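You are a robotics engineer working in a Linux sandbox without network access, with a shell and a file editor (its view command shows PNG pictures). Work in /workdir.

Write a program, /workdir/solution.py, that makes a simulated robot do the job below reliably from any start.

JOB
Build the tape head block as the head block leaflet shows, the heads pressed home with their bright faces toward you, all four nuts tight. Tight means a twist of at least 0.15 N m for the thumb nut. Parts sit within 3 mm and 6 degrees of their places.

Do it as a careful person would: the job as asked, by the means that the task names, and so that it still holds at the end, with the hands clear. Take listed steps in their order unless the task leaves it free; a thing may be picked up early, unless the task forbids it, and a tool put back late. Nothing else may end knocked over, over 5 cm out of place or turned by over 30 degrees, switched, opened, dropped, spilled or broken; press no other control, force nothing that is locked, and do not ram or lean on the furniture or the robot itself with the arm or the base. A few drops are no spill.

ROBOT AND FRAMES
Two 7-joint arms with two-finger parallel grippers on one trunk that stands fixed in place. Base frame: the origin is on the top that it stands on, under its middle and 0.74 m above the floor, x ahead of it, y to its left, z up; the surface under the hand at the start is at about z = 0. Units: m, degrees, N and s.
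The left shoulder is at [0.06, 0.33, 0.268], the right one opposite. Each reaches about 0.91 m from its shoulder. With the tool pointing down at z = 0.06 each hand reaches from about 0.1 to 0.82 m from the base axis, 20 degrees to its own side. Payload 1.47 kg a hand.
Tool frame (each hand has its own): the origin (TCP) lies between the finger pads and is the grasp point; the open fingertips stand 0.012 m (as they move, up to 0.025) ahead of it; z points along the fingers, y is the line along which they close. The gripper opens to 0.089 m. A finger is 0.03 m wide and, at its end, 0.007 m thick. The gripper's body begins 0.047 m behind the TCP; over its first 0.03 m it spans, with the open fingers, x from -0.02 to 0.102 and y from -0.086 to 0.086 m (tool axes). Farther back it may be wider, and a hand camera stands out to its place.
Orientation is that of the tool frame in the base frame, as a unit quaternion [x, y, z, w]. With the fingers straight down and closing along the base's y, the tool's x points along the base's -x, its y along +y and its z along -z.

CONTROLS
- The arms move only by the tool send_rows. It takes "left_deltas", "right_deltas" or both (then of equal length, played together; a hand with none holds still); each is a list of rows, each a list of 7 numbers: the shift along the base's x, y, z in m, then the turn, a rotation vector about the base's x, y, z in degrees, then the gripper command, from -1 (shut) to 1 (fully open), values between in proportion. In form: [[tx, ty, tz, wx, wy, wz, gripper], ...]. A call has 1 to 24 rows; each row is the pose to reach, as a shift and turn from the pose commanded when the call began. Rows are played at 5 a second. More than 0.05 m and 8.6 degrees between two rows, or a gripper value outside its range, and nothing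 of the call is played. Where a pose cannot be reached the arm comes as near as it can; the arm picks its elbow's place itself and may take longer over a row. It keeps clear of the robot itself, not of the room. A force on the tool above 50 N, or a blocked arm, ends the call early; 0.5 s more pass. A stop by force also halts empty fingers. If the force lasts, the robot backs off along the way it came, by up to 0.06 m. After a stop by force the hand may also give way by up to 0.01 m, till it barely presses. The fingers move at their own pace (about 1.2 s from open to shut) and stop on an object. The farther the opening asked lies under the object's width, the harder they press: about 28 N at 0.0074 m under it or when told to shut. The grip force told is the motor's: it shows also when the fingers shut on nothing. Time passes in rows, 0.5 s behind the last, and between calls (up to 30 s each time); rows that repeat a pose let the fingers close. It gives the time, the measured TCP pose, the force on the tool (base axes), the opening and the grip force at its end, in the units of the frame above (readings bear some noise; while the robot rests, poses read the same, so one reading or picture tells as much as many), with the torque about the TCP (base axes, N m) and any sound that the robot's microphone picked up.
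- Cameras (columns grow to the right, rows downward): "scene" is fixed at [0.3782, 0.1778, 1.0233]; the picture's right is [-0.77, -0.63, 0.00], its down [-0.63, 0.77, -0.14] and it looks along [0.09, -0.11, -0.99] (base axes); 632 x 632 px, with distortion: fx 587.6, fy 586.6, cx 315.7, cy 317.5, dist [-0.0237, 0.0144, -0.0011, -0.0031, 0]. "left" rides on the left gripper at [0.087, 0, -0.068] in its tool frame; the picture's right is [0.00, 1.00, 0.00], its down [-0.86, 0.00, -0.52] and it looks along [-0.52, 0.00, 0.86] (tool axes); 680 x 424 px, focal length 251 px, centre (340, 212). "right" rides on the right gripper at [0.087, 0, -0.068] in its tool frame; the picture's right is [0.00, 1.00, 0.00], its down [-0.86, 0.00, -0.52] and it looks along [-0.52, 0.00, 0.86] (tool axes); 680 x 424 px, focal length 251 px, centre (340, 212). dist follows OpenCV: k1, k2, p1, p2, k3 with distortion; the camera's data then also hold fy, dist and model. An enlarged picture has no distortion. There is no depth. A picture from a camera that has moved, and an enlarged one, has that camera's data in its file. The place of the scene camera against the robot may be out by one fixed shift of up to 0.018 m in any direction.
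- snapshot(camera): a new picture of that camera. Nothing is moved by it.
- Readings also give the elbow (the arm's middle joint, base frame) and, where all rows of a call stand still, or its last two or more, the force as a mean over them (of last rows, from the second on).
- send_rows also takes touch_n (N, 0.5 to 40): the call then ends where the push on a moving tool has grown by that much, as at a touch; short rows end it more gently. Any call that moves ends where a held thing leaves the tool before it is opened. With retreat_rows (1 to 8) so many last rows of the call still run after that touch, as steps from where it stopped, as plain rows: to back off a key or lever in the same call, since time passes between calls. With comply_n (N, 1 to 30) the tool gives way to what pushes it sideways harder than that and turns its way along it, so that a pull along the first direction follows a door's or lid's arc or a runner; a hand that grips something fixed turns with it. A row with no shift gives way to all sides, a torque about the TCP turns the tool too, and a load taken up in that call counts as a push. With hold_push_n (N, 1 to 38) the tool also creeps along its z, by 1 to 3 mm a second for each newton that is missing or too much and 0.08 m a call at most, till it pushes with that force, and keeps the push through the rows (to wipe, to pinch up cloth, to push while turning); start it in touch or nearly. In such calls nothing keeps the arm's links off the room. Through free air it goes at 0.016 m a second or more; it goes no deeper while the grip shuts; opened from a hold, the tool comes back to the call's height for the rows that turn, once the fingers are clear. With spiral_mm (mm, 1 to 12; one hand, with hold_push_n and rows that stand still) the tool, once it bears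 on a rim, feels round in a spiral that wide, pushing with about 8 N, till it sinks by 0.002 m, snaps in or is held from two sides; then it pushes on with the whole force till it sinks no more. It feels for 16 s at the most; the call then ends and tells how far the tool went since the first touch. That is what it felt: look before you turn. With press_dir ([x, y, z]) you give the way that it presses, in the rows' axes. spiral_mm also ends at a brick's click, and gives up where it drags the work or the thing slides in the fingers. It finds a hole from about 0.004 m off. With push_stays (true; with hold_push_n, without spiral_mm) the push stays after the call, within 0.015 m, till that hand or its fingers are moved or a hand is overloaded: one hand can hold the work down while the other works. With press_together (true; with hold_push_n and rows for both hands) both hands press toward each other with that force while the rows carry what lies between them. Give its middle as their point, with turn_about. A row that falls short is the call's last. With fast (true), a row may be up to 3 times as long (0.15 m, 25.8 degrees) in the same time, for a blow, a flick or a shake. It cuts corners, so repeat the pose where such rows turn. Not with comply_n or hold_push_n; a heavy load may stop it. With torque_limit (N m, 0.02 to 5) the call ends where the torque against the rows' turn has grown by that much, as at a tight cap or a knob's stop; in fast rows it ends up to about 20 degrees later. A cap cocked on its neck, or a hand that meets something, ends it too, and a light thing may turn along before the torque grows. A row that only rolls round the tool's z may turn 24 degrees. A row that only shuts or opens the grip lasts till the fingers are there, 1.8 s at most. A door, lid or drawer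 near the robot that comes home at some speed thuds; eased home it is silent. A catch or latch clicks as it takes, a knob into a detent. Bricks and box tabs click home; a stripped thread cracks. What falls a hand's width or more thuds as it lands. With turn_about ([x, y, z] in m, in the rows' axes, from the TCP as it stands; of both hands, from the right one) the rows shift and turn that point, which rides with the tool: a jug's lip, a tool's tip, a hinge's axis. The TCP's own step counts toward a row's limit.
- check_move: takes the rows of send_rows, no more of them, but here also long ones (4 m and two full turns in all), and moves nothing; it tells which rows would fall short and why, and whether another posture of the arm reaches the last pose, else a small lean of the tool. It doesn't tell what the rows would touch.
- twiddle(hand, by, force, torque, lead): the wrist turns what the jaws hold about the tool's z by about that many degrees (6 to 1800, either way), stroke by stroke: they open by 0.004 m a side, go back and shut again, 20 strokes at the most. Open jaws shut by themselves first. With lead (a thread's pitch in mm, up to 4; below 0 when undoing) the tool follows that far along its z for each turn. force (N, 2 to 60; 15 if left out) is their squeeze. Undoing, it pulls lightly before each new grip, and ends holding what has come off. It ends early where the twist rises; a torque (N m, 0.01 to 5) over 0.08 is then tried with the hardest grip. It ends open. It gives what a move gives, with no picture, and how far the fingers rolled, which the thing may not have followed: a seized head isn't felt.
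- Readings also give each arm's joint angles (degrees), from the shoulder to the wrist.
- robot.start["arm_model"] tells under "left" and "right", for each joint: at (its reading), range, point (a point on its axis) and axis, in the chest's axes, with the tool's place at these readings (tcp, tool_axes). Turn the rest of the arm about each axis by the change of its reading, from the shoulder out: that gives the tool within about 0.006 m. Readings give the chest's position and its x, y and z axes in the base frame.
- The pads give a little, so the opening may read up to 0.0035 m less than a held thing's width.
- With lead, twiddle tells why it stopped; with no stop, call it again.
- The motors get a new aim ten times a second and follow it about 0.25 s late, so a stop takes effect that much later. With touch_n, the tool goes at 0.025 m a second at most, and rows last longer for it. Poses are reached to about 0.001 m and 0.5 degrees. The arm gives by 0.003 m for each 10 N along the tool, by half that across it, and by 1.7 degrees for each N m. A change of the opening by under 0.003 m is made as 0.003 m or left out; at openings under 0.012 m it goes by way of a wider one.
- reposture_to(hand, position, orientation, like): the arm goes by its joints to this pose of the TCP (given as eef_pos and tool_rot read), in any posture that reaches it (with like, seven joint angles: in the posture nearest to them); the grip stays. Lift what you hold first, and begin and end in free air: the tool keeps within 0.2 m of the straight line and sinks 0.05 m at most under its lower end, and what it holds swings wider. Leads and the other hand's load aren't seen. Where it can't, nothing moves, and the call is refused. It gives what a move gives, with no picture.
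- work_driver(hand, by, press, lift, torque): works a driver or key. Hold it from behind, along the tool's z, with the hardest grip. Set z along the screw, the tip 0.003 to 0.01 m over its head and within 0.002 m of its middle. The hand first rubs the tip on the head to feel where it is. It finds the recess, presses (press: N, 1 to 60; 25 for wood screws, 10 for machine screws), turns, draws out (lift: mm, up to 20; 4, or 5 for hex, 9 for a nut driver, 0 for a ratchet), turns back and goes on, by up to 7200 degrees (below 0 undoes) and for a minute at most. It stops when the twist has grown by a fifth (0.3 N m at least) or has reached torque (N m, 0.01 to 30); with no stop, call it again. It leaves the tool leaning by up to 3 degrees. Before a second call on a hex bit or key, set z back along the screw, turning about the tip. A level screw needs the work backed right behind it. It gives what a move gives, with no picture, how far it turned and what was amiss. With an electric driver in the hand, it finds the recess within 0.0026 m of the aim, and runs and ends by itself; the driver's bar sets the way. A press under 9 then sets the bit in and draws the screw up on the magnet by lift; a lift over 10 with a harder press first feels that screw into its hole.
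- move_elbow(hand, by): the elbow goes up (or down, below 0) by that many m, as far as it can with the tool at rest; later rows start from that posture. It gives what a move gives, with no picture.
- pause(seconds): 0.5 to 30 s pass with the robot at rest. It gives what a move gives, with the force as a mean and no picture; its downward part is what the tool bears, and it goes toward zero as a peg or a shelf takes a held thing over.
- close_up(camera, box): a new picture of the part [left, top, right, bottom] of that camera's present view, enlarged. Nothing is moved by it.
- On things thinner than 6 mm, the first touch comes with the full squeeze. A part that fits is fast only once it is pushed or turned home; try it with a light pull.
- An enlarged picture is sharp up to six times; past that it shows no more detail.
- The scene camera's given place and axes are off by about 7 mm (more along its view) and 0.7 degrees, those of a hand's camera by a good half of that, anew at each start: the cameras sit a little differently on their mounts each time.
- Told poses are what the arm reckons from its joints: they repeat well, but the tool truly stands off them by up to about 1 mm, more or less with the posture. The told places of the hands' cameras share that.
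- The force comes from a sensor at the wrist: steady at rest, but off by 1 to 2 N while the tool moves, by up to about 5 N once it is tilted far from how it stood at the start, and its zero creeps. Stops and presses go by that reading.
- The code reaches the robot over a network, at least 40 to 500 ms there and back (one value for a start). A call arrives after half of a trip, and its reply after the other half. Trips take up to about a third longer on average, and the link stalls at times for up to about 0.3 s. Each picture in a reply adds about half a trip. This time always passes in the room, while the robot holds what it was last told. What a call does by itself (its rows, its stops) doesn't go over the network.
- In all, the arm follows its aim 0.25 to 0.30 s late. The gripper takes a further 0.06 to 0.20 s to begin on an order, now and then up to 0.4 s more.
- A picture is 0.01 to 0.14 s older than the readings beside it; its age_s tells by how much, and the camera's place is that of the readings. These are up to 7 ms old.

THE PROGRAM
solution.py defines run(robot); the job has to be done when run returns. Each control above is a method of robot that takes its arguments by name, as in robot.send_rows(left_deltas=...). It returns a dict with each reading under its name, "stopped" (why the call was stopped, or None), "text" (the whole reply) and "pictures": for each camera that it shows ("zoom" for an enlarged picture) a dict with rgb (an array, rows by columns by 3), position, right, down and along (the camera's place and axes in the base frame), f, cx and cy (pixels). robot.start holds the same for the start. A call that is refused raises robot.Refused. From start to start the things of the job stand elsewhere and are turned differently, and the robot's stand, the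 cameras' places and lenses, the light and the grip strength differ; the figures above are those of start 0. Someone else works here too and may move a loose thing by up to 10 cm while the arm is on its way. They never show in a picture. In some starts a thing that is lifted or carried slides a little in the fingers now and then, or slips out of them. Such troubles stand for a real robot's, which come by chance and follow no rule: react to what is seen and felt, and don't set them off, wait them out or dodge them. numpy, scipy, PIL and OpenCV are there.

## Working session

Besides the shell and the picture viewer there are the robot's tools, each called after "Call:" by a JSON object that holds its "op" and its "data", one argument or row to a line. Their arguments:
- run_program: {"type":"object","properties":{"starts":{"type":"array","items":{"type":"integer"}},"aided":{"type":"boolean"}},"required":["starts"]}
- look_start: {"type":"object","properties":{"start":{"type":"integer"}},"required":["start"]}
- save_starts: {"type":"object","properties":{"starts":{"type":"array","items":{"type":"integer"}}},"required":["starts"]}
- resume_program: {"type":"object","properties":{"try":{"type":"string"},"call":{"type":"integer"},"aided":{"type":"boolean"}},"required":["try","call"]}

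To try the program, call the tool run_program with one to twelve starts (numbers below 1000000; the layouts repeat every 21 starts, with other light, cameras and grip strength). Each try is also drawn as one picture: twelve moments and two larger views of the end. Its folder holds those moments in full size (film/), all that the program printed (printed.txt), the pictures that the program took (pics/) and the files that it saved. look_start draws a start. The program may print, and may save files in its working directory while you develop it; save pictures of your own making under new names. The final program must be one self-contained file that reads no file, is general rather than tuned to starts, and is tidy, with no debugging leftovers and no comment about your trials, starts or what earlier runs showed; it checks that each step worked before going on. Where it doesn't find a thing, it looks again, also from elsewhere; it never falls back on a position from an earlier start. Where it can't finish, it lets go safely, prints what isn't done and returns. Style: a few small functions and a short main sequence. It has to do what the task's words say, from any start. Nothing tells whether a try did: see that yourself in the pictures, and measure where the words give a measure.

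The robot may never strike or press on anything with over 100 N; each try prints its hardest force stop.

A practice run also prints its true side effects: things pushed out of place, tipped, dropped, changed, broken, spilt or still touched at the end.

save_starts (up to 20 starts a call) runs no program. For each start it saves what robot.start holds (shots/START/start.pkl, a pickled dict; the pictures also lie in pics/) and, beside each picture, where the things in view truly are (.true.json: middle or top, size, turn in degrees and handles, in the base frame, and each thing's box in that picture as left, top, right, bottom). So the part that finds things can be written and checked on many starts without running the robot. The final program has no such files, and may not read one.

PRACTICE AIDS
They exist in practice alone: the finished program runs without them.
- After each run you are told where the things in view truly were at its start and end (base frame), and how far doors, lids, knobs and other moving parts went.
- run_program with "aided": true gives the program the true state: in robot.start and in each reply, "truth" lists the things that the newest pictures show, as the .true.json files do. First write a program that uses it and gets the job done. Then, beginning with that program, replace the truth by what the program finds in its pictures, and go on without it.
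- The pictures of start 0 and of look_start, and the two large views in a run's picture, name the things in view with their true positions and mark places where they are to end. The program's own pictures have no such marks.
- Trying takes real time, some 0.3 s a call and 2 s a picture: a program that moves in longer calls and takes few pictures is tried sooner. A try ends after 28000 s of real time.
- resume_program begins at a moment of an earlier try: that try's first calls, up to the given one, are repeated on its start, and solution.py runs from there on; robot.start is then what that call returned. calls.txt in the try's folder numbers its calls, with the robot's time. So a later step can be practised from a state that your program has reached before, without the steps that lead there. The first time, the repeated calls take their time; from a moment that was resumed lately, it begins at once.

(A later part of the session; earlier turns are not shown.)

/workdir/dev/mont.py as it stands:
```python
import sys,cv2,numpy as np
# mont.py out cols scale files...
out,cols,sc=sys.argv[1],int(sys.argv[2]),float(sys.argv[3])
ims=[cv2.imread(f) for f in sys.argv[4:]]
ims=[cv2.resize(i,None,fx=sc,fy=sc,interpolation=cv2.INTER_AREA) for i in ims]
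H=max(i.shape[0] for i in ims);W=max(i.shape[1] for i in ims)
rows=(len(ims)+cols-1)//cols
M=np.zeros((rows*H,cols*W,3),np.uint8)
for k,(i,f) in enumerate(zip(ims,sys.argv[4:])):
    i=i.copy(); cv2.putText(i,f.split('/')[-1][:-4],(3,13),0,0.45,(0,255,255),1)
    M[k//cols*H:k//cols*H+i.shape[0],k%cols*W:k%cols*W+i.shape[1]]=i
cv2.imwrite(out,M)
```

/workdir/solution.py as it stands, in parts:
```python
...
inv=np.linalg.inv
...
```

View /tmp/a.png

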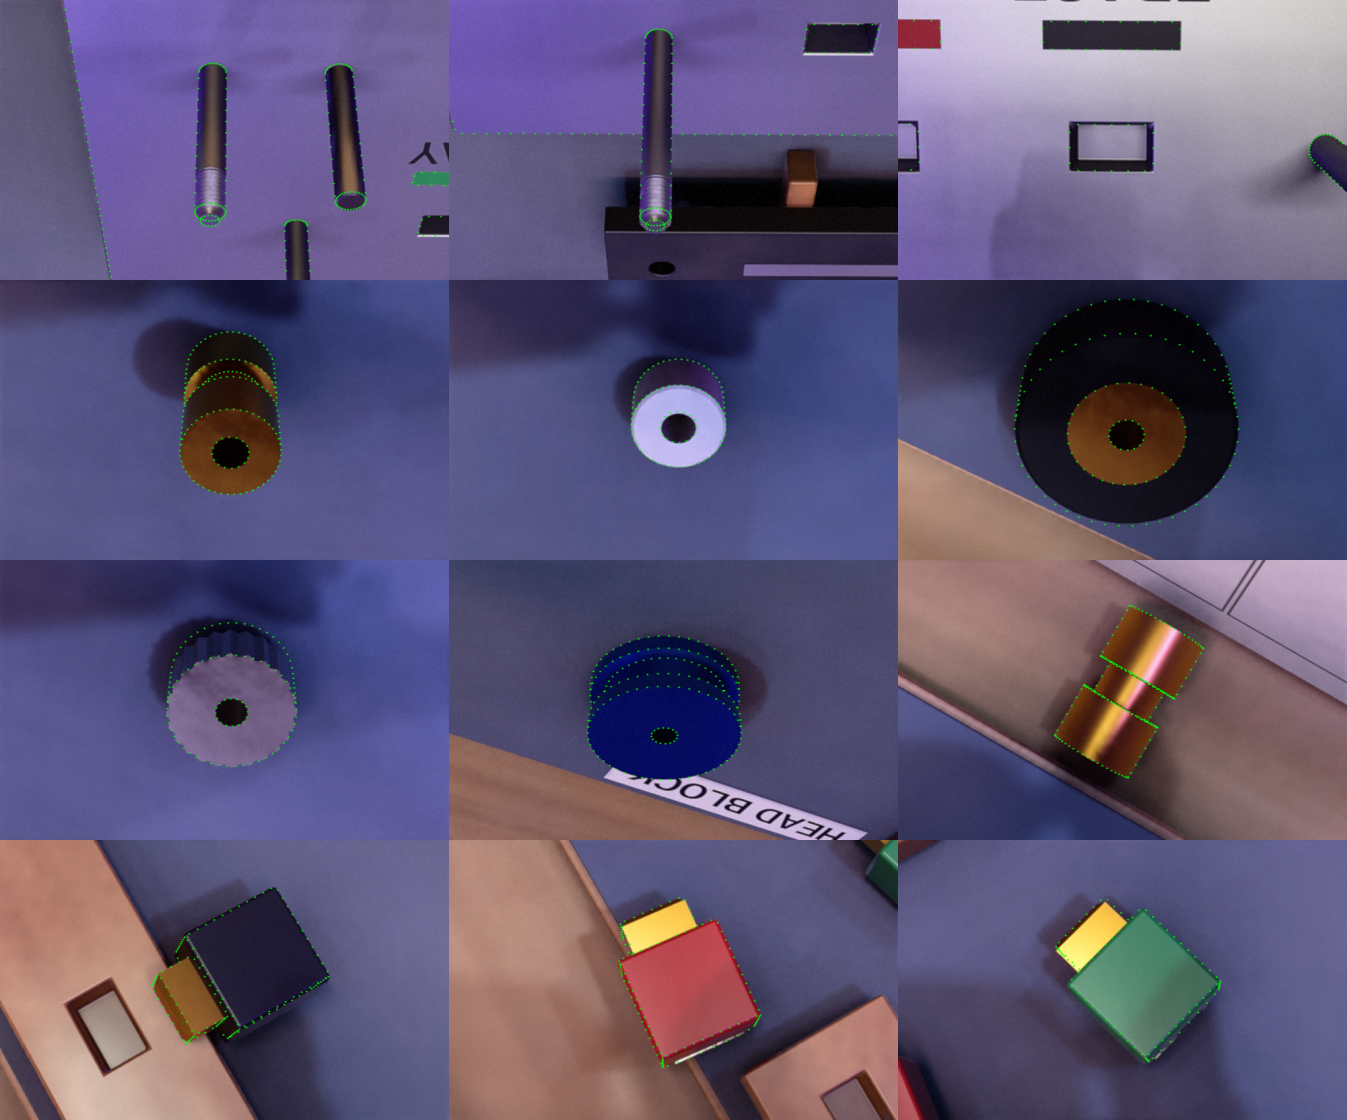

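```bash
mkdir -p /workdir/dev/src && cd /workdir/dev/src && cat > a_geom.py <<'E'
"""Builds the tape head block with two arms and their hand cameras.

Every part is found by fitting its edges to camera pictures. A part that lies badly or far
away is first stood upright on the bench; each one is then taken from above, measured in the
fingers, lined up with its place on the plate, put home by feel and checked by sight.
Poses are 4 x 4 matrices in metres; drawings of shapes are in millimetres.
"""
from dataclasses import dataclass, field
from itertools import product

import cv2
import numpy as np
from numpy.linalg import inv, norm
from scipy import ndimage
from scipy.spatial.transform import Rotation

MM = 1e-3
X, Y, Z = np.eye(3)


class Trouble(Exception):
    """A step did not work and may be tried again."""


# ---------------------------------------------------------------- geometry

def unit(v):
    return np.asarray(v, float) / norm(v, axis=-1, keepdims=True)


def shift(p):
    T = np.eye(4)
    T[:3, 3] = p
    return T


def pose(R, p=(0, 0, 0)):
    T = shift(p)
    T[:3, :3] = R[:3, :3]
    return T


def turn(axis, degrees):
    return pose(Rotation.from_rotvec(unit(axis) * degrees, degrees=True).as_matrix())


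def nudge(x):
    return pose(Rotation.from_rotvec(x[3:6]).as_matrix(), x[:3])


def frame(z, x):
    """The rotation with this z axis and with its x axis as near to x as can be."""
    y = unit(np.cross(z, x))
    return pose(np.column_stack([np.cross(y, unit(z)), y, unit(z)]))


def apply(T, points):
    """Points moved by one pose, or by each of a stack of poses."""
    points = np.asarray(points, float)
    return points @ np.swapaxes(T[..., :3, :3], -1, -2) + (T[:3, 3] if T.ndim == 2 else T[:, None, :3, 3])


def rotation_between(A, B):
    """The rotation vector, in base axes and degrees, that takes pose A to pose B."""
    return Rotation.from_matrix(B[..., :3, :3] @ np.swapaxes(A[..., :3, :3], -1, -2)).as_rotvec(degrees=True)


def angle(a, b):
    return np.degrees(np.arccos(np.clip((unit(a) * unit(b)).sum(-1), -1, 1)))


def distance(A, B):
    return norm(A[..., :3, 3] - B[..., :3, 3], axis=-1)


def pointing_down(yaw, tilt=0):
    """Tool orientation: the camera's side faces yaw, and the fingers lean that way by tilt."""
    return turn(Z, yaw) @ turn(Y, -tilt) @ frame(-Z, X)


E
cat > b_shapes.py <<'E'
# ---------------------------------------------------------------- shapes

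def circle(r, corners=40, x=0, y=0):
    a = np.arange(corners) * 2 * np.pi / corners
    return np.column_stack([x + r * np.cos(a), y + r * np.sin(a)])


def rectangle(width, depth, x=0, y=0):
    return np.array([(-1, -1), (1, -1), (1, 1), (-1, 1)]) * (width / 2, depth / 2) + (x, y)


def bowed(width, front, back, radius):
    """A rectangle whose front side is an arc."""
    a = np.linspace(-1, 1, 9) * np.arcsin(width / 2 / radius)
    arc = np.column_stack([radius * np.sin(a), front + radius * (1 - np.cos(a))])
    return np.vstack([arc, [(width / 2, back), (-width / 2, back)]])


class Shape:
    """Convex prisms and flat marks, kept as short pieces of edge for matching with pictures."""

    def __init__(self, step=2.0):
        self.step, self.edges, self.solids, self.corners = step, np.zeros((0, 14)), [], []

    def edge(self, a, b, left, right, sharp=True):
        """Adds rows of: middle, direction, the normals of both faces, sharpness, length."""
        count = max(1, int(norm(b - a) / self.step + 0.4))
        self.edges = np.vstack([self.edges] + [
            np.r_[(a + (b - a) * (i + 0.5) / count) * MM, unit(b - a), left, right, sharp, norm(b - a) / count]
            for i in range(count)])

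    def mark(self, outline, z, facing=Z):
        points = np.column_stack([outline, np.full(len(outline), z)])
        for a, b in zip(points, np.roll(points, -1, 0)):
            self.edge(a, b, facing, facing)
        return self

    def solid(self, outline, low, high):
        points = np.column_stack([outline, np.zeros(len(outline))])
        normals = unit(np.cross(np.roll(points, -1, 0) - points, Z))
        self.solids.append((np.vstack([normals, Z, -Z]), np.r_[(normals * points).sum(1), high, -low] * MM))
        self.corners.append(np.vstack([points + low * Z, points + high * Z]) * MM)
        return points, normals

    def prism(self, outline, low, high):
        points, normals = self.solid(outline, low, high)
        for a, b, n, before in zip(points, np.roll(points, -1, 0), normals, np.roll(normals, 1, 0)):
            self.edge(a + high * Z, b + high * Z, n, Z)
            self.edge(a + low * Z, b + low * Z, n, -Z)
            self.edge(a + low * Z, a + high * Z, n, before, sharp=n @ before < 0.9)
        return self

    def hides(self, points, eye):
        hidden = np.zeros(len(points), bool)
        for normals, offsets in self.solids:
            slope = (eye - points) @ normals.T + 1e-12
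            t = (offsets - 0.15 * MM - points @ normals.T) / slope
            hidden |= np.where(slope < 0, t, 0).max(1, initial=0) < np.where(slope > 0, t, 1).min(1)
        return hidden

    def seen_from(self, eye):
        ray = eye - self.edges[:, :3]
        left, right = (self.edges[:, 6:9] * ray).sum(1) > 0, (self.edges[:, 9:12] * ray).sum(1) > 0
        edges = self.edges[np.where(self.edges[:, 12] > 0, left | right, left ^ right)]
        return edges[~self.hides(edges[:, :3], eye)]


def spool(radius, height, bore=3.3, waist=None, flange=0, hub=None):
    shape, top = Shape(), height / 2
    if waist:
        shape.prism(circle(radius), top - flange, top).prism(circle(radius), -top, flange - top)
        shape.prism(circle(waist), flange - top, top - flange)
    else:
        shape.prism(circle(radius), -top, top)
    for side, ring in product((1, -1), [circle(bore, 16)] + ([circle(hub, 32)] if hub else [])):
        shape.mark(ring, side * top, side * Z)
    return shape


def head_shape():
    shape = Shape().prism(bowed(21.8, -10.3, 10.3, 15), -11, 11)
    return shape.prism(rectangle(14.6, 7.6, 0, 2.4), -19, -11).prism(bowed(16.3, -10.55, -6.5, 15), -7, 11.1)


def shield_shape():
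    shape, (w, d, h), t = Shape(), (14, 13, 13.5), 1.7
    for outline, low in ((rectangle(2 * w, 2 * d), h - t), (rectangle(2 * w, t, 0, d - t / 2), -h),
                         (rectangle(t, 2 * d, w - t / 2), -h), (rectangle(t, 2 * d, t / 2 - w), -h)):
        shape.solid(outline, low, h)
    for s in (1, -1):
        for a, b, left, right in (
                ((w, -d, h), (w, d, h), X, Z), ((w, -d, -h), (w, d, -h), X, -Z),
                ((w, d, -h), (w, d, h), X, Y), ((w, -d, -h), (w, -d, h), X, -Y),
                ((0, d, h), (w, d, h), Y, Z), ((0, -d, h), (w, -d, h), -Y, Z), ((0, d, -h), (w, d, -h), Y, -Z),
                ((w - t, -d, -h), (w - t, -d, h - t), -X, -Y), ((0, -d, h - t), (w - t, -d, h - t), -Z, -Y),
                ((w - t, -d, -h), (w - t, d - t, -h), -X, -Z), ((0, d - t, -h), (w - t, d - t, -h), -Y, -Z)):
            shape.edge(*(np.array(v) * (s, 1, 1) for v in (a, b, left, right)))
    return shape


def cover_shape():
    shape = Shape(3).prism(rectangle(199.4, 37.7), -4, 4).mark(rectangle(120.3, 6.4), 4.4)
    for x, side in product((84, -84), (1, -1)):
        shape.mark(circle(3.8, 12, x), 4 * side, side * Z)
    return shape


def plate_shape():
    """Seen from the front, x runs to the right and y to the back; z = 0 is the top face."""
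    shape = Shape(3).mark(rectangle(268.7, 119.4), 0).mark(rectangle(69.5, 11.55, 0, -47.15), 0.5)
    for x in (-44, 0, 44):
        shape.mark(rectangle(25.15, 5, x, 5.85), 0.5)
    return shape


PLATE = plate_shape()
E
cat > c_view.py <<'E'


# ---------------------------------------------------------------- pictures

class View:
    """A picture with its camera's pose, and the means to compare shapes with it."""

    def __init__(self, picture, told, camera, blockers=()):
        self.told, self.camera, self.blockers = told, camera, blockers
        self.f, self.centre = picture["f"], np.array([picture["cx"], picture["cy"]]) - 0.5
        self.image = cv2.GaussianBlur(picture["rgb"].astype(np.float32), (0, 0), 0.8)
        self.size = np.array(self.image.shape[1::-1])

    @property
    def eye(self):
        return self.camera[:3, 3]

    def project(self, points, camera=None):
        local = apply(inv(self.camera if camera is None else camera), points)
        return self.f * local[..., :2] / local[..., 2:] + self.centre

    def scale(self, point):
        """Pixels to a millimetre at that point."""
        return self.f * MM / ((point - self.eye) @ self.camera[:3, 2])

    def shows(self, pixels, margin=3):
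        return ((pixels > margin) & (pixels < self.size - 1 - margin)).all(-1)

    def sample(self, pixels):
        pixels = pixels.astype(np.float32)
        return cv2.remap(self.image, pixels[..., 0], pixels[..., 1], cv2.INTER_LINEAR,
                         borderMode=cv2.BORDER_REPLICATE)

    def outline(self, shape, T):
        """The shape's visible edge pieces: points, pixels, picture normals, apparent lengths."""
        edges = shape.seen_from(apply(inv(T), self.eye))
        points = apply(T, edges[:, :3])
        pixels = self.project(points)
        along = self.project(points + 0.1 * MM * edges[:, 3:6] @ T[:3, :3].T) - pixels + 1e-9
        keep = self.shows(pixels)
        for blocker, place in self.blockers:
            keep &= ~blocker.hides(apply(inv(place), points), apply(inv(place), self.eye))
        lengths = edges[:, 13] * norm(along, axis=1) * 10 / self.scale(T[:3, 3])
        return edges[keep, :3], pixels[keep], unit(along[keep])[:, ::-1] * (-1, 1), lengths[keep]

    def match(self, shape, T, reach):
        """For each visible edge piece, the best picture edge within reach (mm) and its weight."""
        points, pixels, normals, lengths = self.outline(shape, T)
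        if not len(points):
            return points, pixels, normals, lengths
        reach = max(2.0, reach * self.scale(T[:3, 3]))
        steps = np.arange(-int(reach) - 2, int(reach) + 3)
        lines = pixels[:, None] + steps[:, None] * normals[:, None]
        profile = sum(self.sample(lines + side * normals[:, None, ::-1] * (1, -1)) for side in (-2, 0, 2)) / 3
        slope = norm(profile[:, 2:] - profile[:, :-2], axis=2)
        peaks = (slope[:, 1:-1] >= slope[:, :-2]) & (slope[:, 1:-1] > slope[:, 2:])
        merit = peaks * np.tanh(slope[:, 1:-1] / (6 + 0.1 * profile[:, 2:-2].mean(2)))
        merit *= np.exp(-0.7 * (steps[2:-2] / reach) ** 2)
        rows, best = np.arange(len(points)), merit.argmax(1)
        a, b, c = (slope[rows, best + i] for i in range(3))
        offset = steps[best + 2] + np.clip(0.5 * (a - c) / np.minimum(a - 2 * b + c, -1e-6), -0.5, 0.5)
        return points, pixels + offset[:, None] * normals, normals, merit[rows, best] * lengths / 2


def robust_step(errors, weights, spread, scale, drift=0):
    """A Gauss-Newton step that shrugs off stray edges; spread limits how far unknowns drift."""
    count = len(spread)
    start = errors(np.zeros(count))
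    J = np.column_stack([(errors(1e-5 * e) - start) / 1e-5 for e in np.eye(count)])
    x, stiffness = np.zeros(count), np.asarray(spread) ** -2.0
    for _ in range(5):
        w = weights / (1 + ((start + J @ x) / scale) ** 2) ** 2
        x = -np.linalg.solve(J.T @ (J * w[:, None]) + np.diag(stiffness), J.T @ (w * start) + stiffness * drift)
    return x


def edge_errors(views, matches, T, cameras):
    return np.concatenate([((view.project(apply(T, points), camera) - pixels) * normals).sum(1)
                           for view, camera, (points, pixels, normals, _) in zip(views, cameras, matches)])


def fit(shape, T, views, reaches=(2, 1.5, 1, 0.6, 0.4), spread=(3, 3, 3, 5, 5, 5), axes=np.eye(4)):
    """The pose near T that suits the views; spread (mm, degrees) is taken along the given axes."""
    spread = np.r_[np.multiply(spread[:3], MM), np.radians(spread[3:])]
    drift = np.zeros(6)
    for reach in reaches:
        matches, pivot = [view.match(shape, T, reach) for view in views], pose(axes, T[:3, 3])
        rest = inv(pivot) @ T
        x = robust_step(lambda x: edge_errors(views, matches, pivot @ nudge(x) @ rest, [None] * len(views)),
                        np.concatenate([m[3] for m in matches]), spread,
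                        max(1, 0.5 * reach * views[0].scale(T[:3, 3])), drift)
        T, drift = pivot @ nudge(x) @ rest, drift + x
    return T


def fit_mount(views, plate):
    """The camera's error on its mount and the plate's pose, from views of the plate."""
    error = np.eye(4)
    for reach in (2, 1.5, 1, 1, 0.5, 0.5):
        matches = [view.match(PLATE, view.guess, 0.6) for view in views]
        x = robust_step(lambda x: edge_errors(views, matches, plate @ nudge(x[6:]),
                                              [view.told @ error @ nudge(x) for view in views]),
                        np.concatenate([m[3] for m in matches]),
                        [0.01] * 3 + [0.01] * 3 + [0.02] * 3 + [0.001, 0.001, 0.05], 4 * reach ** 2)
        error, plate = error @ nudge(x), plate @ nudge(x[6:])
    return error, plate
E
cat > d_arm.py <<'E'


# ---------------------------------------------------------------- arms

MOUNT = shift((0.087, 0, -0.068)) @ frame((-0.518, 0, 0.855), Y)
FOCAL, PICTURE, FULL_WIDTH = 251.4, np.array([680, 424]), 0.089


def fingertips(width):
    """How far the fingertips stand ahead of the tool's origin at this opening."""
    return 0.025 - 0.013 * (np.maximum(width - 0.010, 0) / 0.079) ** 2


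def finger_shape(width):
    tip, shape = fingertips(width) / MM, Shape()
    for side in (1, -1):
        shape.solid(rectangle(32, 9, 0, side * (width / MM / 2 + 4)), tip - 60, tip + 1)
        shape.solid(rectangle(32, 16, 0, side * (width / MM / 2 + 8)), tip - 60, tip - 16)
    return shape


class Arm:
    """One arm with its hand camera. Poses are kept in the frame that the cameras agree on."""

    def __init__(self, robot, name):
        self.robot, self.name = robot, name
        model = robot.start["arm_model"][name]
        chest = pose(np.array(robot.start["chest axes"]).T, robot.start["chest position"])
        self.axes, self.pivots = unit(np.array(model["axis"]) @ chest[:3, :3].T), apply(chest, model["point"])
        self.zero, self.limits = np.array(model["at"]), np.array(model["range"])
        self.home = chest @ shift(model["tcp"]) @ frame(model["tool_axes"][2], model["tool_axes"][0])
        self.opening, self.mount_error, self.offset, self.bias = FULL_WIDTH, np.eye(4), np.zeros(3), np.zeros(3)
        self.read(robot.start)
        self.aim = self.tool.copy()

    def read(self, reply):
        R = Rotation.from_quat(reply[self.name + "_tool_rot"]).as_matrix()
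        self.tool = pose(R, np.add(reply[self.name + "_eef_pos"], self.bias))
        self.joints, self.width = np.array(reply[self.name + "_joint angles"]), reply[self.name + "_width"]
        self.force = np.array(reply[self.name + "_ft_force"])
        return reply

    def chain(self, joints):
        """For rows of joint angles: the tool's poses, and a point and the axis of each joint."""
        T, pivots, axes = np.tile(np.eye(4), (len(joints), 1, 1)), [], []
        for pivot, axis, change in zip(self.pivots, self.axes, (joints - self.zero).T):
            pivots.append(T[:, :3, :3] @ pivot + T[:, :3, 3])
            axes.append(T[:, :3, :3] @ axis)
            step = np.tile(np.eye(4), (len(joints), 1, 1))
            step[:, :3, :3] = Rotation.from_rotvec(np.outer(change, axis), degrees=True).as_matrix()
            step[:, :3, 3] = pivot - step[:, :3, :3] @ pivot
            T = T @ step
        return T @ self.home, np.stack(pivots, 1), np.stack(axes, 1)

    def solve(self, goals):
        """Joint angles with the elbow up for each goal, and whether they reach it with room to spare."""
        out = goals[:, :3, 3] - 0.25 * goals[:, :3, 2] - self.pivots[0]
        joints = np.tile([0.0, 20, 0, 90, 0, 60, 0], (len(goals), 1))
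        joints[:, 0] = self.axes[0, 2] * np.degrees(np.arctan2(out[:, 1], out[:, 0]))
        T, _, axes = self.chain(joints)
        roll = Rotation.from_rotvec(rotation_between(T, goals), degrees=True).as_quat()
        joints[:, 6] = np.degrees(2 * np.arctan((roll[:, :3] * axes[:, 6]).sum(1) / (roll[:, 3] + 1e-12)))
        for _ in range(25):
            T, pivots, axes = self.chain(joints)
            error = np.hstack([goals[:, :3, 3] - T[:, :3, 3], 0.3 * np.radians(rotation_between(T, goals))])
            J = np.concatenate([np.cross(axes, T[:, None, :3, 3] - pivots), 0.3 * axes], 2)
            J[:, 2] = 0
            step = (J @ np.linalg.solve(J.transpose(0, 2, 1) @ J + 1e-4 * np.eye(6), error[..., None]))[..., 0]
            joints += np.degrees(step / np.maximum(1, np.abs(step).max(1, keepdims=True) / 0.3))
            joints[:, 6] = (joints[:, 6] + 180) % 360 - 180
        roomy = ((joints > self.limits[:, 0] + 15) & (joints < self.limits[:, 1] - 15)).all(1)
        return joints, roomy & (norm(error, axis=1) < 0.5 * MM) & (joints[:, 3] > 38)

    def play(self, path, **options):
        """Follows a list of poses; returns why it was stopped, or None."""
        for start in range(0, len(path), 20):
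            poses = path[start:start + 20]
            rows = [[*(T - self.aim)[:3, 3], *rotation_between(self.aim, T), 2 * self.opening / FULL_WIDTH - 1]
                    for T in poses]
            reply = self.read(self.robot.send_rows(**{self.name + "_deltas": np.array(rows)}, **options))
            self.reply = reply
            self.aim = self.tool.copy() if reply["stopped"] or options.keys() - {"touch_n"} else poses[-1].copy()
            if reply["stopped"]:
                return reply["stopped"]
        return None

    def move(self, goal, step=0.04, **options):
        """Goes straight to the goal."""
        way, spin = (goal - self.aim)[:3, 3], rotation_between(self.aim, goal)
        count = int(max(1, np.ceil(norm(way) / step), np.ceil(norm(spin) / 8)))
        return self.play([pose(nudge(np.r_[0, 0, 0, np.radians(spin) * t]) @ self.aim, self.aim[:3, 3] + way * t)
                          for t in np.arange(1, count + 1) / count], **options)

    def rise(self, height, **options):
        return self.move(shift(height * Z) @ self.aim, **options)

    def grip(self, opening):
        self.opening = float(np.clip(opening, 0, FULL_WIDTH))
        self.play([self.aim] * 2)

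    def look(self, points, margin=0.0):
        """An enlarged view of the points; it also tells where the tool truly stands."""
        local = apply(inv(self.tool @ MOUNT @ self.mount_error), np.reshape(points, (-1, 3)))
        pixels = FOCAL * local[:, :2] / np.maximum(local[:, 2:], 0.02) + PICTURE / 2
        span = np.ptp(pixels, axis=0) + 2 * margin * FOCAL / local[:, 2].mean()
        half = PICTURE / 2 * np.clip((span / PICTURE).max(), 1 / 6, 1)
        middle = np.clip((pixels.min(0) + pixels.max(0)) / 2, half, PICTURE - half)
        box = np.r_[middle - half, middle + half].round().astype(int).tolist()
        picture = self.robot.close_up(camera=self.name, box=box)["pictures"]["zoom"]
        told = shift(picture["position"] + self.offset) @ frame(picture["along"], picture["right"])
        tool = told @ inv(MOUNT)
        self.bias = self.bias + (tool - self.tool)[:3, 3]
        self.tool, self.aim = tool, tool.copy()
        view = View(picture, told, told @ self.mount_error, [(finger_shape(self.width), tool)])
        view.picture = picture
        return view
E
cat > ../dbg.py <<'E'

import pickle
np.set_printoptions(precision=4,suppress=True,linewidth=170)
def es(T): return f"{(T[:3,3]*1e3).round(1)} {Rotation.from_matrix(T[:3,:3]).as_euler('xyz',degrees=True).round(1)}"
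def draw(v,items):
    im=np.ascontiguousarray(v.picture['rgb'][...,::-1])
    for shape,T in items:
        for u in v.outline(shape,T)[1]: cv2.circle(im,tuple(np.round(u*16).astype(int).tolist()),10,(0,255,0),-1,cv2.LINE_AA,4)
    return im
def tile(ims,cols,sc=0.7,out='/tmp/a.png'):
    ims=[cv2.resize(i,None,fx=sc,fy=sc,interpolation=cv2.INTER_AREA) for i in ims]
    H=max(i.shape[0] for i in ims);W=max(i.shape[1] for i in ims); M=np.zeros(((len(ims)+cols-1)//cols*H,cols*W,3),np.uint8)
    for k,i in enumerate(ims): M[k//cols*H:k//cols*H+i.shape[0],k%cols*W:k%cols*W+i.shape[1]]=i
    cv2.imwrite(out,M)
E
cd .. && cat > t1.py <<'E'
def travel(s,T):
    q=s.solve(T[None])[0][0]
    for n in range(2,200):
        t=np.linspace(0,1,n)[:,None]
        P=s.chain(s.joints+(q-s.joints)*t)[0]
        P[:,:3,3]=s.aim[:3,3]+(T[:3,3]-s.aim[:3,3])*t
        P[0]=s.aim; P[-1]=T
        if distance(P[1:],P[:-1]).max()<0.045 and norm(rotation_between(P[1:],P[:-1]),axis=1).max()<8: break
    r=s.play(P[1:])
    if r or distance(s.tool,T)>0.004: print('travel',r,es(s.tool),es(T))
def view_pose(P,R,dist):
    C=R@MOUNT; return pose(R,np.array(P)-dist*C[:3,2]-C[:3,3])
N=[0]
def show(v,items,tag):
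    N[0]+=1; cv2.imwrite(f'o{N[0]:02d}_{tag}.png',draw(v,items))
def txt(a,tag):
    t=a.reply['text'].split('\n'); print('  >',tag,'z',round(a.tool[2,3]*1e3,1),'F',a.force,'w',a.width,' | '.join(x for x in t if not x.startswith(('right_','left_','chest','right j','left j'))))
def cal(L):
    V=[]; plate=shift([0.465,-0.005,0.03])@turn(Z,180)
    for yaw,tilt in ((-110,0),(-20,35),(90,0),(90,35)):
        travel(L,view_pose(plate[:3,3],pointing_down(yaw,tilt),0.25))
        v=L.look(apply(plate,PLATE.edges[:,:3]),0.015); v.guess=fit(PLATE,plate,[v],(8,8,5,3,2,1,1,.5),(20,20,20,1,1,3)); V.append(v); print(es(v.guess))
    L.mount_error,plate=fit_mount(V,plate); print('mount',es(L.mount_error),'plate',es(plate))
    return plate
def pick(L,shape,T,yaw,width,depth,tag):
    """depth: tips below the centre"""
    travel(L,view_pose(T[:3,3],pointing_down(yaw-70,0),0.21)); v1=L.look(T[:3,3],0.035)
    T=fit(shape,T,[v1],(4,3,2,1,.5),(3,3,1,1,1,5))
    G=shift(T[:3,3]+(fingertips(width)-depth)*Z)@pointing_down(yaw)
    L.opening=width+0.014; travel(L,pose(G,[*G[:2,3],0.13])); L.move(shift(0.06*Z)@G); v2=L.look(T[:3,3],0.03)
    T=fit(shape,T,[v1,v2]); print(tag,'at',es(T)); show(v2,[(shape,T)],tag+'hover')
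    G=shift(T[:3,3]+(fingertips(width)-depth)*Z)@pointing_down(yaw)
    if tag=='head': G=pose(frame(-Z,-T[:3,1]),G[:3,3])
    L.move(shift(0.025*Z)@G); L.move(G,touch_n=6); txt(L,'down'); L.grip(0); txt(L,'shut')
    v=L.look(T[:3,3],0.025); H=inv(L.tool)@T; print(' expected',es(H)); print(' free fit',es(inv(L.tool)@fit(shape,T,[v],axes=L.tool)))
    L.rise(0.13-L.aim[2,3]); txt(L,'up')
    return H
def inhand(L,shape,H,tag):
    v=L.look((L.tool@H)[:3,3],0.025); T=fit(shape,L.tool@H,[v],axes=L.tool); print(' in hand free',es(inv(L.tool)@T))
    T=fit(shape,L.tool@H,[v],spread=(3,1,0.01,0.05,0.05,1),axes=L.tool); print(' in hand tied',es(inv(L.tool)@T)); show(v,[(shape,T)],tag+'hand')
    return inv(L.tool)@T
def above(L,shape,H,plate,seat,up,tag,rnd=True,yaw=90):
    def goal(plate):
        S=plate@shift(np.array(seat)*MM)
        if rnd: return shift(S[:3,3]-pointing_down(yaw)[:3,:3]@H[:3,3])@pointing_down(yaw)
        return S@inv(H)
    G=goal(plate); travel(L,pose(G,[*G[:2,3],0.13])); L.move(shift(up*Z)@G)
    v=L.look(apply(plate,[(seat[0]*MM+a,b,0) for a in(-0.07,0.07) for b in (-0.06,0.03)])); v.blockers.append((shape,L.tool@H))
    p2=fit(PLATE,plate,[v],(1.5,1,.5,.5),(1,1,.3,.01,.01,.3)); print(' plate',es(p2)); show(v,[(PLATE,p2)],tag+'plate')
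    H=inhand(L,shape,H,tag); G=goal(p2); print(' corr',es(inv(L.tool)@shift(up*Z)@G)); L.move(shift(up*Z)@G)
    return G
def after(L,shape,plate,seat,width,tag):
    L.grip(width+0.010); txt(L,'open'); L.rise(0.06); S=plate@shift(np.array(seat)*MM)
    v=L.look(S[:3,3],0.03); T=fit(shape,S,[v],spread=(3,3,3,2,2,3)); print(' placed',es(inv(plate)@T)); show(v,[(shape,T)],tag+'done'); L.rise(max(0.001,0.13-L.aim[2,3]))
def run(robot):
    L=Arm(robot,'left'); R=Arm(robot,'right')
    R.rise(0.42-R.aim[2,3]); travel(R,shift([0.25,-0.36,0.42])@pointing_down(0))
    plate=cal(L)
    S=head_shape(); seat=(-44,24.6,11)
    H=pick(L,S,shift([0.6467,0.056,0.033])@turn(Z,180),90,0.022,0.005,'head')
    G=above(L,S,H,plate,seat,0.02,'head',False); print('goal z',G[2,3])
    L.move(shift(0.010*Z)@G); txt(L,'near')
    for f in (4,8,10,10):
        L.move(shift(-0.008*Z)@G,step=0.002,touch_n=f); txt(L,f'touch{f}')
    after(L,S,plate,seat,0.022,'head')
    for tag,S,c,w,h,d,seat,up in (('collar',spool(9,11.8,3.4),[0.263,-0.041,0.016],0.018,12,0.003,(105,-31,6),0.05),('pinch',spool(21,15.8,hub=11),[0.205,0.045,0.018],0.042,16,0.005,(105,-31,20),0.04)):
        H=pick(L,S,shift(np.add(c,[0.0017,-0.001,0])),0,w,d,tag)
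        G=above(L,S,H,plate,seat,up,tag,yaw=0 if tag=='collar' else 0); print('goal z',G[2,3])
        L.move(shift(-0.004*Z)@G,step=0.004,touch_n=5); txt(L,'touch')
        after(L,S,plate,seat,w,tag)
    S=spool(12.2,14,3.1); seat=(105,-31,35)
    H=pick(L,S,shift([0.199,-0.089,0.017]),0,0.025,-0.001,'nut')
    G=above(L,S,H,plate,seat,0.025,'nut',yaw=90); print('goal z',G[2,3])
    L.move(G,step=0.002,touch_n=4); txt(L,'touch')
    for i in range(4):
        L.reply=L.read(robot.twiddle(hand='left',by=1080,force=15,torque=0.3,lead=1.0)); L.aim=L.tool.copy(); txt(L,'twiddle'); print(L.joints,es(L.tool),L.reply['stopped'],[k for k in L.reply if not k.startswith(('left','right'))])
        if L.reply['stopped']: break
    after(L,S,plate,seat,0.025,'nut')
E
cat src/a_geom.py src/b_shapes.py src/c_view.py src/d_arm.py dbg.py t1.py > ../solution.py
```

```text
(no output)
```

Call:
{"op": "run_program", "data": {
  "starts": [3],
  "aided": true
}}

```text
start 3: the program ran to its end; ended at 299 s after 99 calls; force stops 0; side effects: none; picture: runs/011_start3/film.png
truly, at the start (base frame, m): hum shield middle [0.115, -0.066, 0.024], turned -145.0 degrees; tape guide middle [0.57, -0.192, 0.026], turned -175.0 degrees; nylon collar middle [0.802, 0.022, 0.016], turned -97.0 degrees; tape guide middle [0.479, -0.179, 0.026], turned 83.0 degrees; nylon collar middle [0.263, -0.041, 0.016], turned 19.0 degrees; idler roller middle [0.748, -0.151, 0.018], turned -124.0 degrees; pinch roller middle [0.205, 0.045, 0.018], turned 180.0 degrees; head cover middle [0.465, -0.125, 0.027], turned 180.0 degrees; erase head middle [0.645, 0.056, 0.029], turned 180.0 degrees; record head middle [0.817, -0.036, 0.021], turned 87.0 degrees; play head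 middle [0.771, -0.044, 0.021], turned 5.0 degrees; thumb nut middle [0.69, -0.012, 0.017], turned 59.0 degrees; thumb nut middle [0.197, -0.088, 0.017], turned 70.0 degrees; thumb nut middle [0.665, -0.174, 0.017], turned -9.0 degrees; thumb nut middle [0.337, -0.182, 0.017], turned -134.0 degrees; head block leaflet middle [0.481, -0.338, 0.133], turned 179.0 degrees
truly, at the end (base frame, m): hum shield middle [0.115, -0.066, 0.024], turned -145.0 degrees; tape guide middle [0.57, -0.192, 0.026], turned -175.0 degrees; nylon collar middle [0.802, 0.022, 0.016], turned -97.0 degrees; tape guide middle [0.479, -0.179, 0.026], turned 83.0 degrees; nylon collar middle [0.36, 0.026, 0.036], turned 10.0 degrees; idler roller middle [0.748, -0.151, 0.018], turned -124.0 degrees; pinch roller middle [0.36, 0.026, 0.05], turned -178.0 degrees; head cover middle [0.465, -0.125, 0.027], turned 180.0 degrees; erase head middle [0.486, -0.03, 0.041], turned -91.0 degrees; record head middle [0.816, -0.037, 0.02], turned 87.0 degrees; play head middle [0.77, -0.044, 0.02], turned 5.0 degrees; thumb nut middle [0.69, -0.012, 0.017], turned 59.0 degrees; thumb nut middle [0.36, 0.026, 0.065], turned 161.0 degrees; thumb nut middle [0.665, -0.174, 0.017], turned -9.0 degrees; thumb nut middle [0.337, -0.182, 0.017], turned -134.0 degrees; head block plate middle [0.465, -0.005, 0.045], turned 180.0 degrees
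[-2.   0.2 18.5] [-179.7    2.4    5.2]
  > up z 130.2 F [-0.2 -0.3 -0.7] w 0.042 clock: 95.2
 plate [465.9  -7.1  29.7] [  0.1   0.  179.6]
 in hand free [-3.1 -0.  19.7] [179.8   0.7   0.2]
 in hand tied [-1.5  0.2 17.7] [178.2   2.6   2. ]
 corr [0.5 1.6 0.1] [-0.2 -0.3  0. ]
goal z 0.0672664865648794
  > touch z 92.1 F [-1.   0.2  0. ] w 0.042 clock: 103.3 | stopped in row 6 (left hand): the force on the tool changed by as much as was asked; the commanded pose now lies on the row's line, as far along as the tool got
  > open z 92.2 F [-0.5 -0.1  0. ] w 0.052 clock: 104.8
 placed [105.9 -29.9  18.7] [ 0.  -0.3  1.4]
nut at [198.7 -89.   17.3] [-0.2 -0.7 -0.4]
  > down z 43.1 F [-0.3 -0.1  0.1] w 0.0393 clock: 117.2
  > shut z 43.3 F [-0.5 -0.2  0.2] w 0.0244 clock: 119.0
 expected [-0.1  0.1 26.1] [-179.8    0.8    0.6]
 free fit [-1.3  0.  27. ] [-179.1    0.1    0.1]
  > up z 130.0 F [-0.1  0.  -0.5] w 0.0244 clock: 120.8
 plate [466.5  -6.9  29.7] [  0.1   0.  179.5]
 in hand free [-0.2  0.1 26. ] [-179.2    0.9   -0.1]
 in hand tied [-0.3  0.1 26.1] [-179.8    0.8    0.5]
 corr [-0.7 -0.7 -0.6] [-0.3  0.1 -0.4]
goal z 0.09065691491272217
  > touch z 97.6 F [-0.3 -0.1 -0.1] w 0.0244 clock: 130.2 | stopped in row 11 (left hand): the force on the tool changed by as much as was asked; the commanded pose now lies on the row's line, as far along as the tool got
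  > twiddle z 95.7 F [-0.2 -0.1 -0.2] w 0.0372 clock: 195.0 | fingers rolled: 1080.0 | strokes: 7
[ 20.3   4.7  25.1 135.6  -3.4  40.8 -42.3] [361.7  26.1  95.7] [179.7   0.6 -90.2] None ['stopped', 'text', 'clock', 'chest position', 'chest axes', 'fingers rolled', 'strokes', 'truth', 'pictures']
  > twiddle z 92.4 F [-0.6 -0.1 -0.2] w 0.0372 clock: 258.7 | fingers rolled: 1010.0 | strokes: 7
[  14.3    5.3   31.2  136.1   -5.2   39.6 -151.2] [362.1  25.   92.4] [179.5   0.1 159.4] None ['stopped', 'text', 'clock', 'chest position', 'chest axes', 'fingers rolled', 'strokes', 'truth', 'pictures']
  > twiddle z 91.5 F [-0.7 -0.2 -0.6] w 0.0364 clock: 294.5 | fingers rolled: 223.0 | strokes: 4 | stopped: the twist at the wrist rose to the torque asked for
[ 25.3   5.2  20.1 135.7  -3.2  40.   38.9] [362.1  25.3  91.5] [-179.4    0.3   -8.9] the twist at the wrist rose to the torque asked for ['stopped', 'text', 'clock', 'chest position', 'chest axes', 'fingers rolled', 'strokes', 'truth', 'pictures']
  > open z 91.5 F [-0.6 -0.3 -0.7] w 0.0364 clock: 295.7
 placed [107.2 -30.7  33.7] [-1.4 -2.3 -0. ]
```

```bash
cd /workdir; d=$(ls -d runs/* | tail -1); cut -c1-420 $d/printed.txt; python3 dev/mont.py /tmp/a.png 4 0.52 $d/o*.png
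```

```text
[470.2  -7.   30.3] [ -0.1   0.1 179.7]
[466.7  -2.7  30.2] [  0.1  -0.1 179.7]
[463.3  -6.1  30.4] [  0.3   0.2 179.7]
[463.6  -6.5  30. ] [  0.3   0.  179.7]
mount [3.8 1.  0.4] [ 0.3 -0.1  0.2] plate [466.8  -6.   29.7] [  0.1   0.  179.5]
head at [647.1  55.6  33.1] [  1.    0.2 179.5]
  > down z 53.6 F [ 0.  -0.1  0.1] w 0.0356 clock: 33.8
  > shut z 53.9 F [-0.4 -0.3  0.2] w 0.022 clock: 36.4
 expected [-0.1 -0.6 20.8] [-179.1   -0.2  -90.1]
 free fit [-2.6 -0.  22.9] [-179.8   -0.2  -89.5]
  > up z 129.4 F [ 0.  -0.3  0. ] w 0.022 clock: 38.1
 plate [467.2  -6.   29.3] [  0.1   0.  179.5]
 in hand free [-2.   0.1 22.2] [-179.6   -0.2  -89.5]
 in hand tied [-0.9  0.1 20.8] [-179.1   -0.2  -89.7]
 corr [ 0.5 -0.  -0.3] [-0.2 -0.  -0.6]
goal z 0.06118042728480529
  > near z 71.4 F [-0.1 -0.2 -0.2] w 0.022 clock: 43.8
  > touch4 z 68.2 F [ 0.6 -1.9  0.9] w 0.022 clock: 45.5 | stopped in row 5 (left hand): the force on the tool changed by as much as was asked; the commanded pose now lies on the row's line, as far along as the tool got
  > touch8 z 67.9 F [ 1.1 -2.6  1.3] w 0.022 clock: 47.2 | stopped in row 5 (left hand): the force on the tool changed by as much as was asked; the commanded pose now lies on the row's line, as far along as the tool got
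  > touch10 z 68.0 F [ 0.2 -2.5  2. ] w 0.022 clock: 48.9 | stopped in row 5 (left hand): the force on the tool changed by as much as was asked; the commanded pose now lies on the row's line, as far along as the tool got
  > touch10 z 66.1 F [ 1.6 -3.5 -0.3] w 0.022 clock: 50.8 | stopped in row 6 (left hand): the force on the tool changed by as much as was asked; the commanded pose now lies on the row's line, as far along as the tool got
  > open z 67.0 F [-0.2 -0.1  0. ] w 0.032 clock: 52.5
 placed [-44.2  24.8  11.6] [5.3 0.6 0. ]
collar at [264.7 -42.2  16.5] [-0.1  1.1  0.9]
  > down z 38.6 F [-0.2 -0.1  0.1] w 0.032 clock: 68.1
  > shut z 38.8 F [-0.2 -0.1  0.1] w 0.0175 clock: 69.9
 expected [ 0.3  0.  22.2] [179.9  -1.2  -0.9]
 free fit [-1.9  0.1 24.6] [179.   -1.   -0.8]
  > up z 129.7 F [-0.3 -0.1 -0.3] w 0.0175 clock: 71.7
 plate [466.1  -7.1  30.1] [  0.1   0.  179.5]
 in hand free [-1.6  0.1 24.1] [178.5   2.9  -1. ]
 in hand tied [-0.   0.1 22.2] [179.9  -1.3  -0.9]
 corr [-0.5  1.2 -0.2] [ 0.3  0.  -0.1]
goal z 0.058140684520571556
  > touch z 95.1 F [-0.2  0.2  0.3] w 0.0175 clock: 77.8 | stopped in row 5 (left hand): the force on the tool changed by as much as was asked; the commanded pose now lies on the row's line, as far along as the tool got
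  > open z 95.1 F [-0.1  0.1 -0.1] w 0.0276 clock: 79.2
 placed [106.  -30.3   5.3] [ 0.1 -1.4  0.1]
pinch at [206.6  43.9  17.8] [-2.1 -2.6 -2.3]
  > down z 35.2 F [-0.2 -0.2  0. ] w 0.0556 clock: 91.5
  > shut z 35.5 F [-0.3 -0.2  0.4] w 0.042 clock: 93.4
 expected [-0.6  0.3 17.7] [178.2   2.6   2.4]
 free fit [-2.   0.2 18.5] [-179.7    2.4    5.2]
  > up z 130.2 F [-0.2 -0.3 -0.7] w 0.042 clock: 95.2
 plate [465.9  -7.1  29.7] [  0.1   0.  179.6]
 in hand free [-3.1 -0.  19.7] [179.8   0.7   0.2]
 in hand tied [-1.5  0.2 17.7] [178.2   2.6   2. ]
 corr [0.5 1.6 0.1] [-0.2 -0.3  0. ]
goal z 0.0672664865648794
  > touch z 92.1 F [-1.   0.2  0. ] w 0.042 clock: 103.3 | stopped in row 6 (left hand): the force on the tool changed by as much as was asked; the commanded pose now lies on the row's line, as far along as the tool got
  > open z 92.2 F [-0.5 -0.1  0. ] w 0.052 clock: 104.8
 placed [105.9 -29.9  18.7] [ 0.  -0.3  1.4]
nut at [198.7 -89.   17.3] [-0.2 -0.7 -0.4]
  > down z 43.1 F [-0.3 -0.1  0.1] w 0.0393 clock: 117.2
  > shut z 43.3 F [-0.5 -0.2  0.2] w 0.0244 clock: 119.0
 expected [-0.1  0.1 26.1] [-179.8    0.8    0.6]
 free fit [-1.3  0.  27. ] [-179.1    0.1    0.1]
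  > up z 130.0 F [-0.1  0.  -0.5] w 0.0244 clock: 120.8
 plate [466.5  -6.9  29.7] [  0.1   0.  179.5]
 in hand free [-0.2  0.1 26. ] [-179.2    0.9   -0.1]
 in hand tied [-0.3  0.1 26.1] [-179.8    0.8    0.5]
 corr [-0.7 -0.7 -0.6] [-0.3  0.1 -0.4]
goal z 0.09065691491272217
  > touch z 97.6 F [-0.3 -0.1 -0.1] w 0.0244 clock: 130.2 | stopped in row 11 (left hand): the force on the tool changed by as much as was asked; the commanded pose now lies on the row's line, as far along as the tool got
  > twiddle z 95.7 F [-0.2 -0.1 -0.2] w 0.0372 clock: 195.0 | fingers rolled: 1080.0 | strokes: 7
[ 20.3   4.7  25.1 135.6  -3.4  40.8 -42.3] [361.7  26.1  95.7] [179.7   0.6 -90.2] None ['stopped', 'text', 'clock', 'chest position', 'chest axes', 'fingers rolled', 'strokes', 'truth', 'pictures']
  > twiddle z 92.4 F [-0.6 -0.1 -0.2] w 0.0372 clock: 258.7 | fingers rolled: 1010.0 | strokes: 7
[  14.3    5.3   31.2  136.1   -5.2   39.6 -151.2] [362.1  25.   92.4] [179.5   0.1 159.4] None ['stopped', 'text', 'clock', 'chest position', 'chest axes', 'fingers rolled', 'strokes', 'truth', 'pictures']
  > twiddle z 91.5 F [-0.7 -0.2 -0.6] w 0.0364 clock: 294.5 | fingers rolled: 223.0 | strokes: 4 | stopped: the twist at the wrist rose to the torque asked for
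[ 25.3   5.2  20.1 135.7  -3.2  40.   38.9] [362.1  25.3  91.5] [-179.4    0.3   -8.9] the twist at the wrist rose to the torque asked for ['stopped', 'text', 'clock', 'chest position', 'chest axes', 'fingers rolled', 'strokes', 'truth', 'pictures']
  > open z 91.5 F [-0.6 -0.3 -0.7] w 0.0364 clock: 295.7
 placed [107.2 -30.7  33.7] [-1.4 -2.3 -0. ]
```

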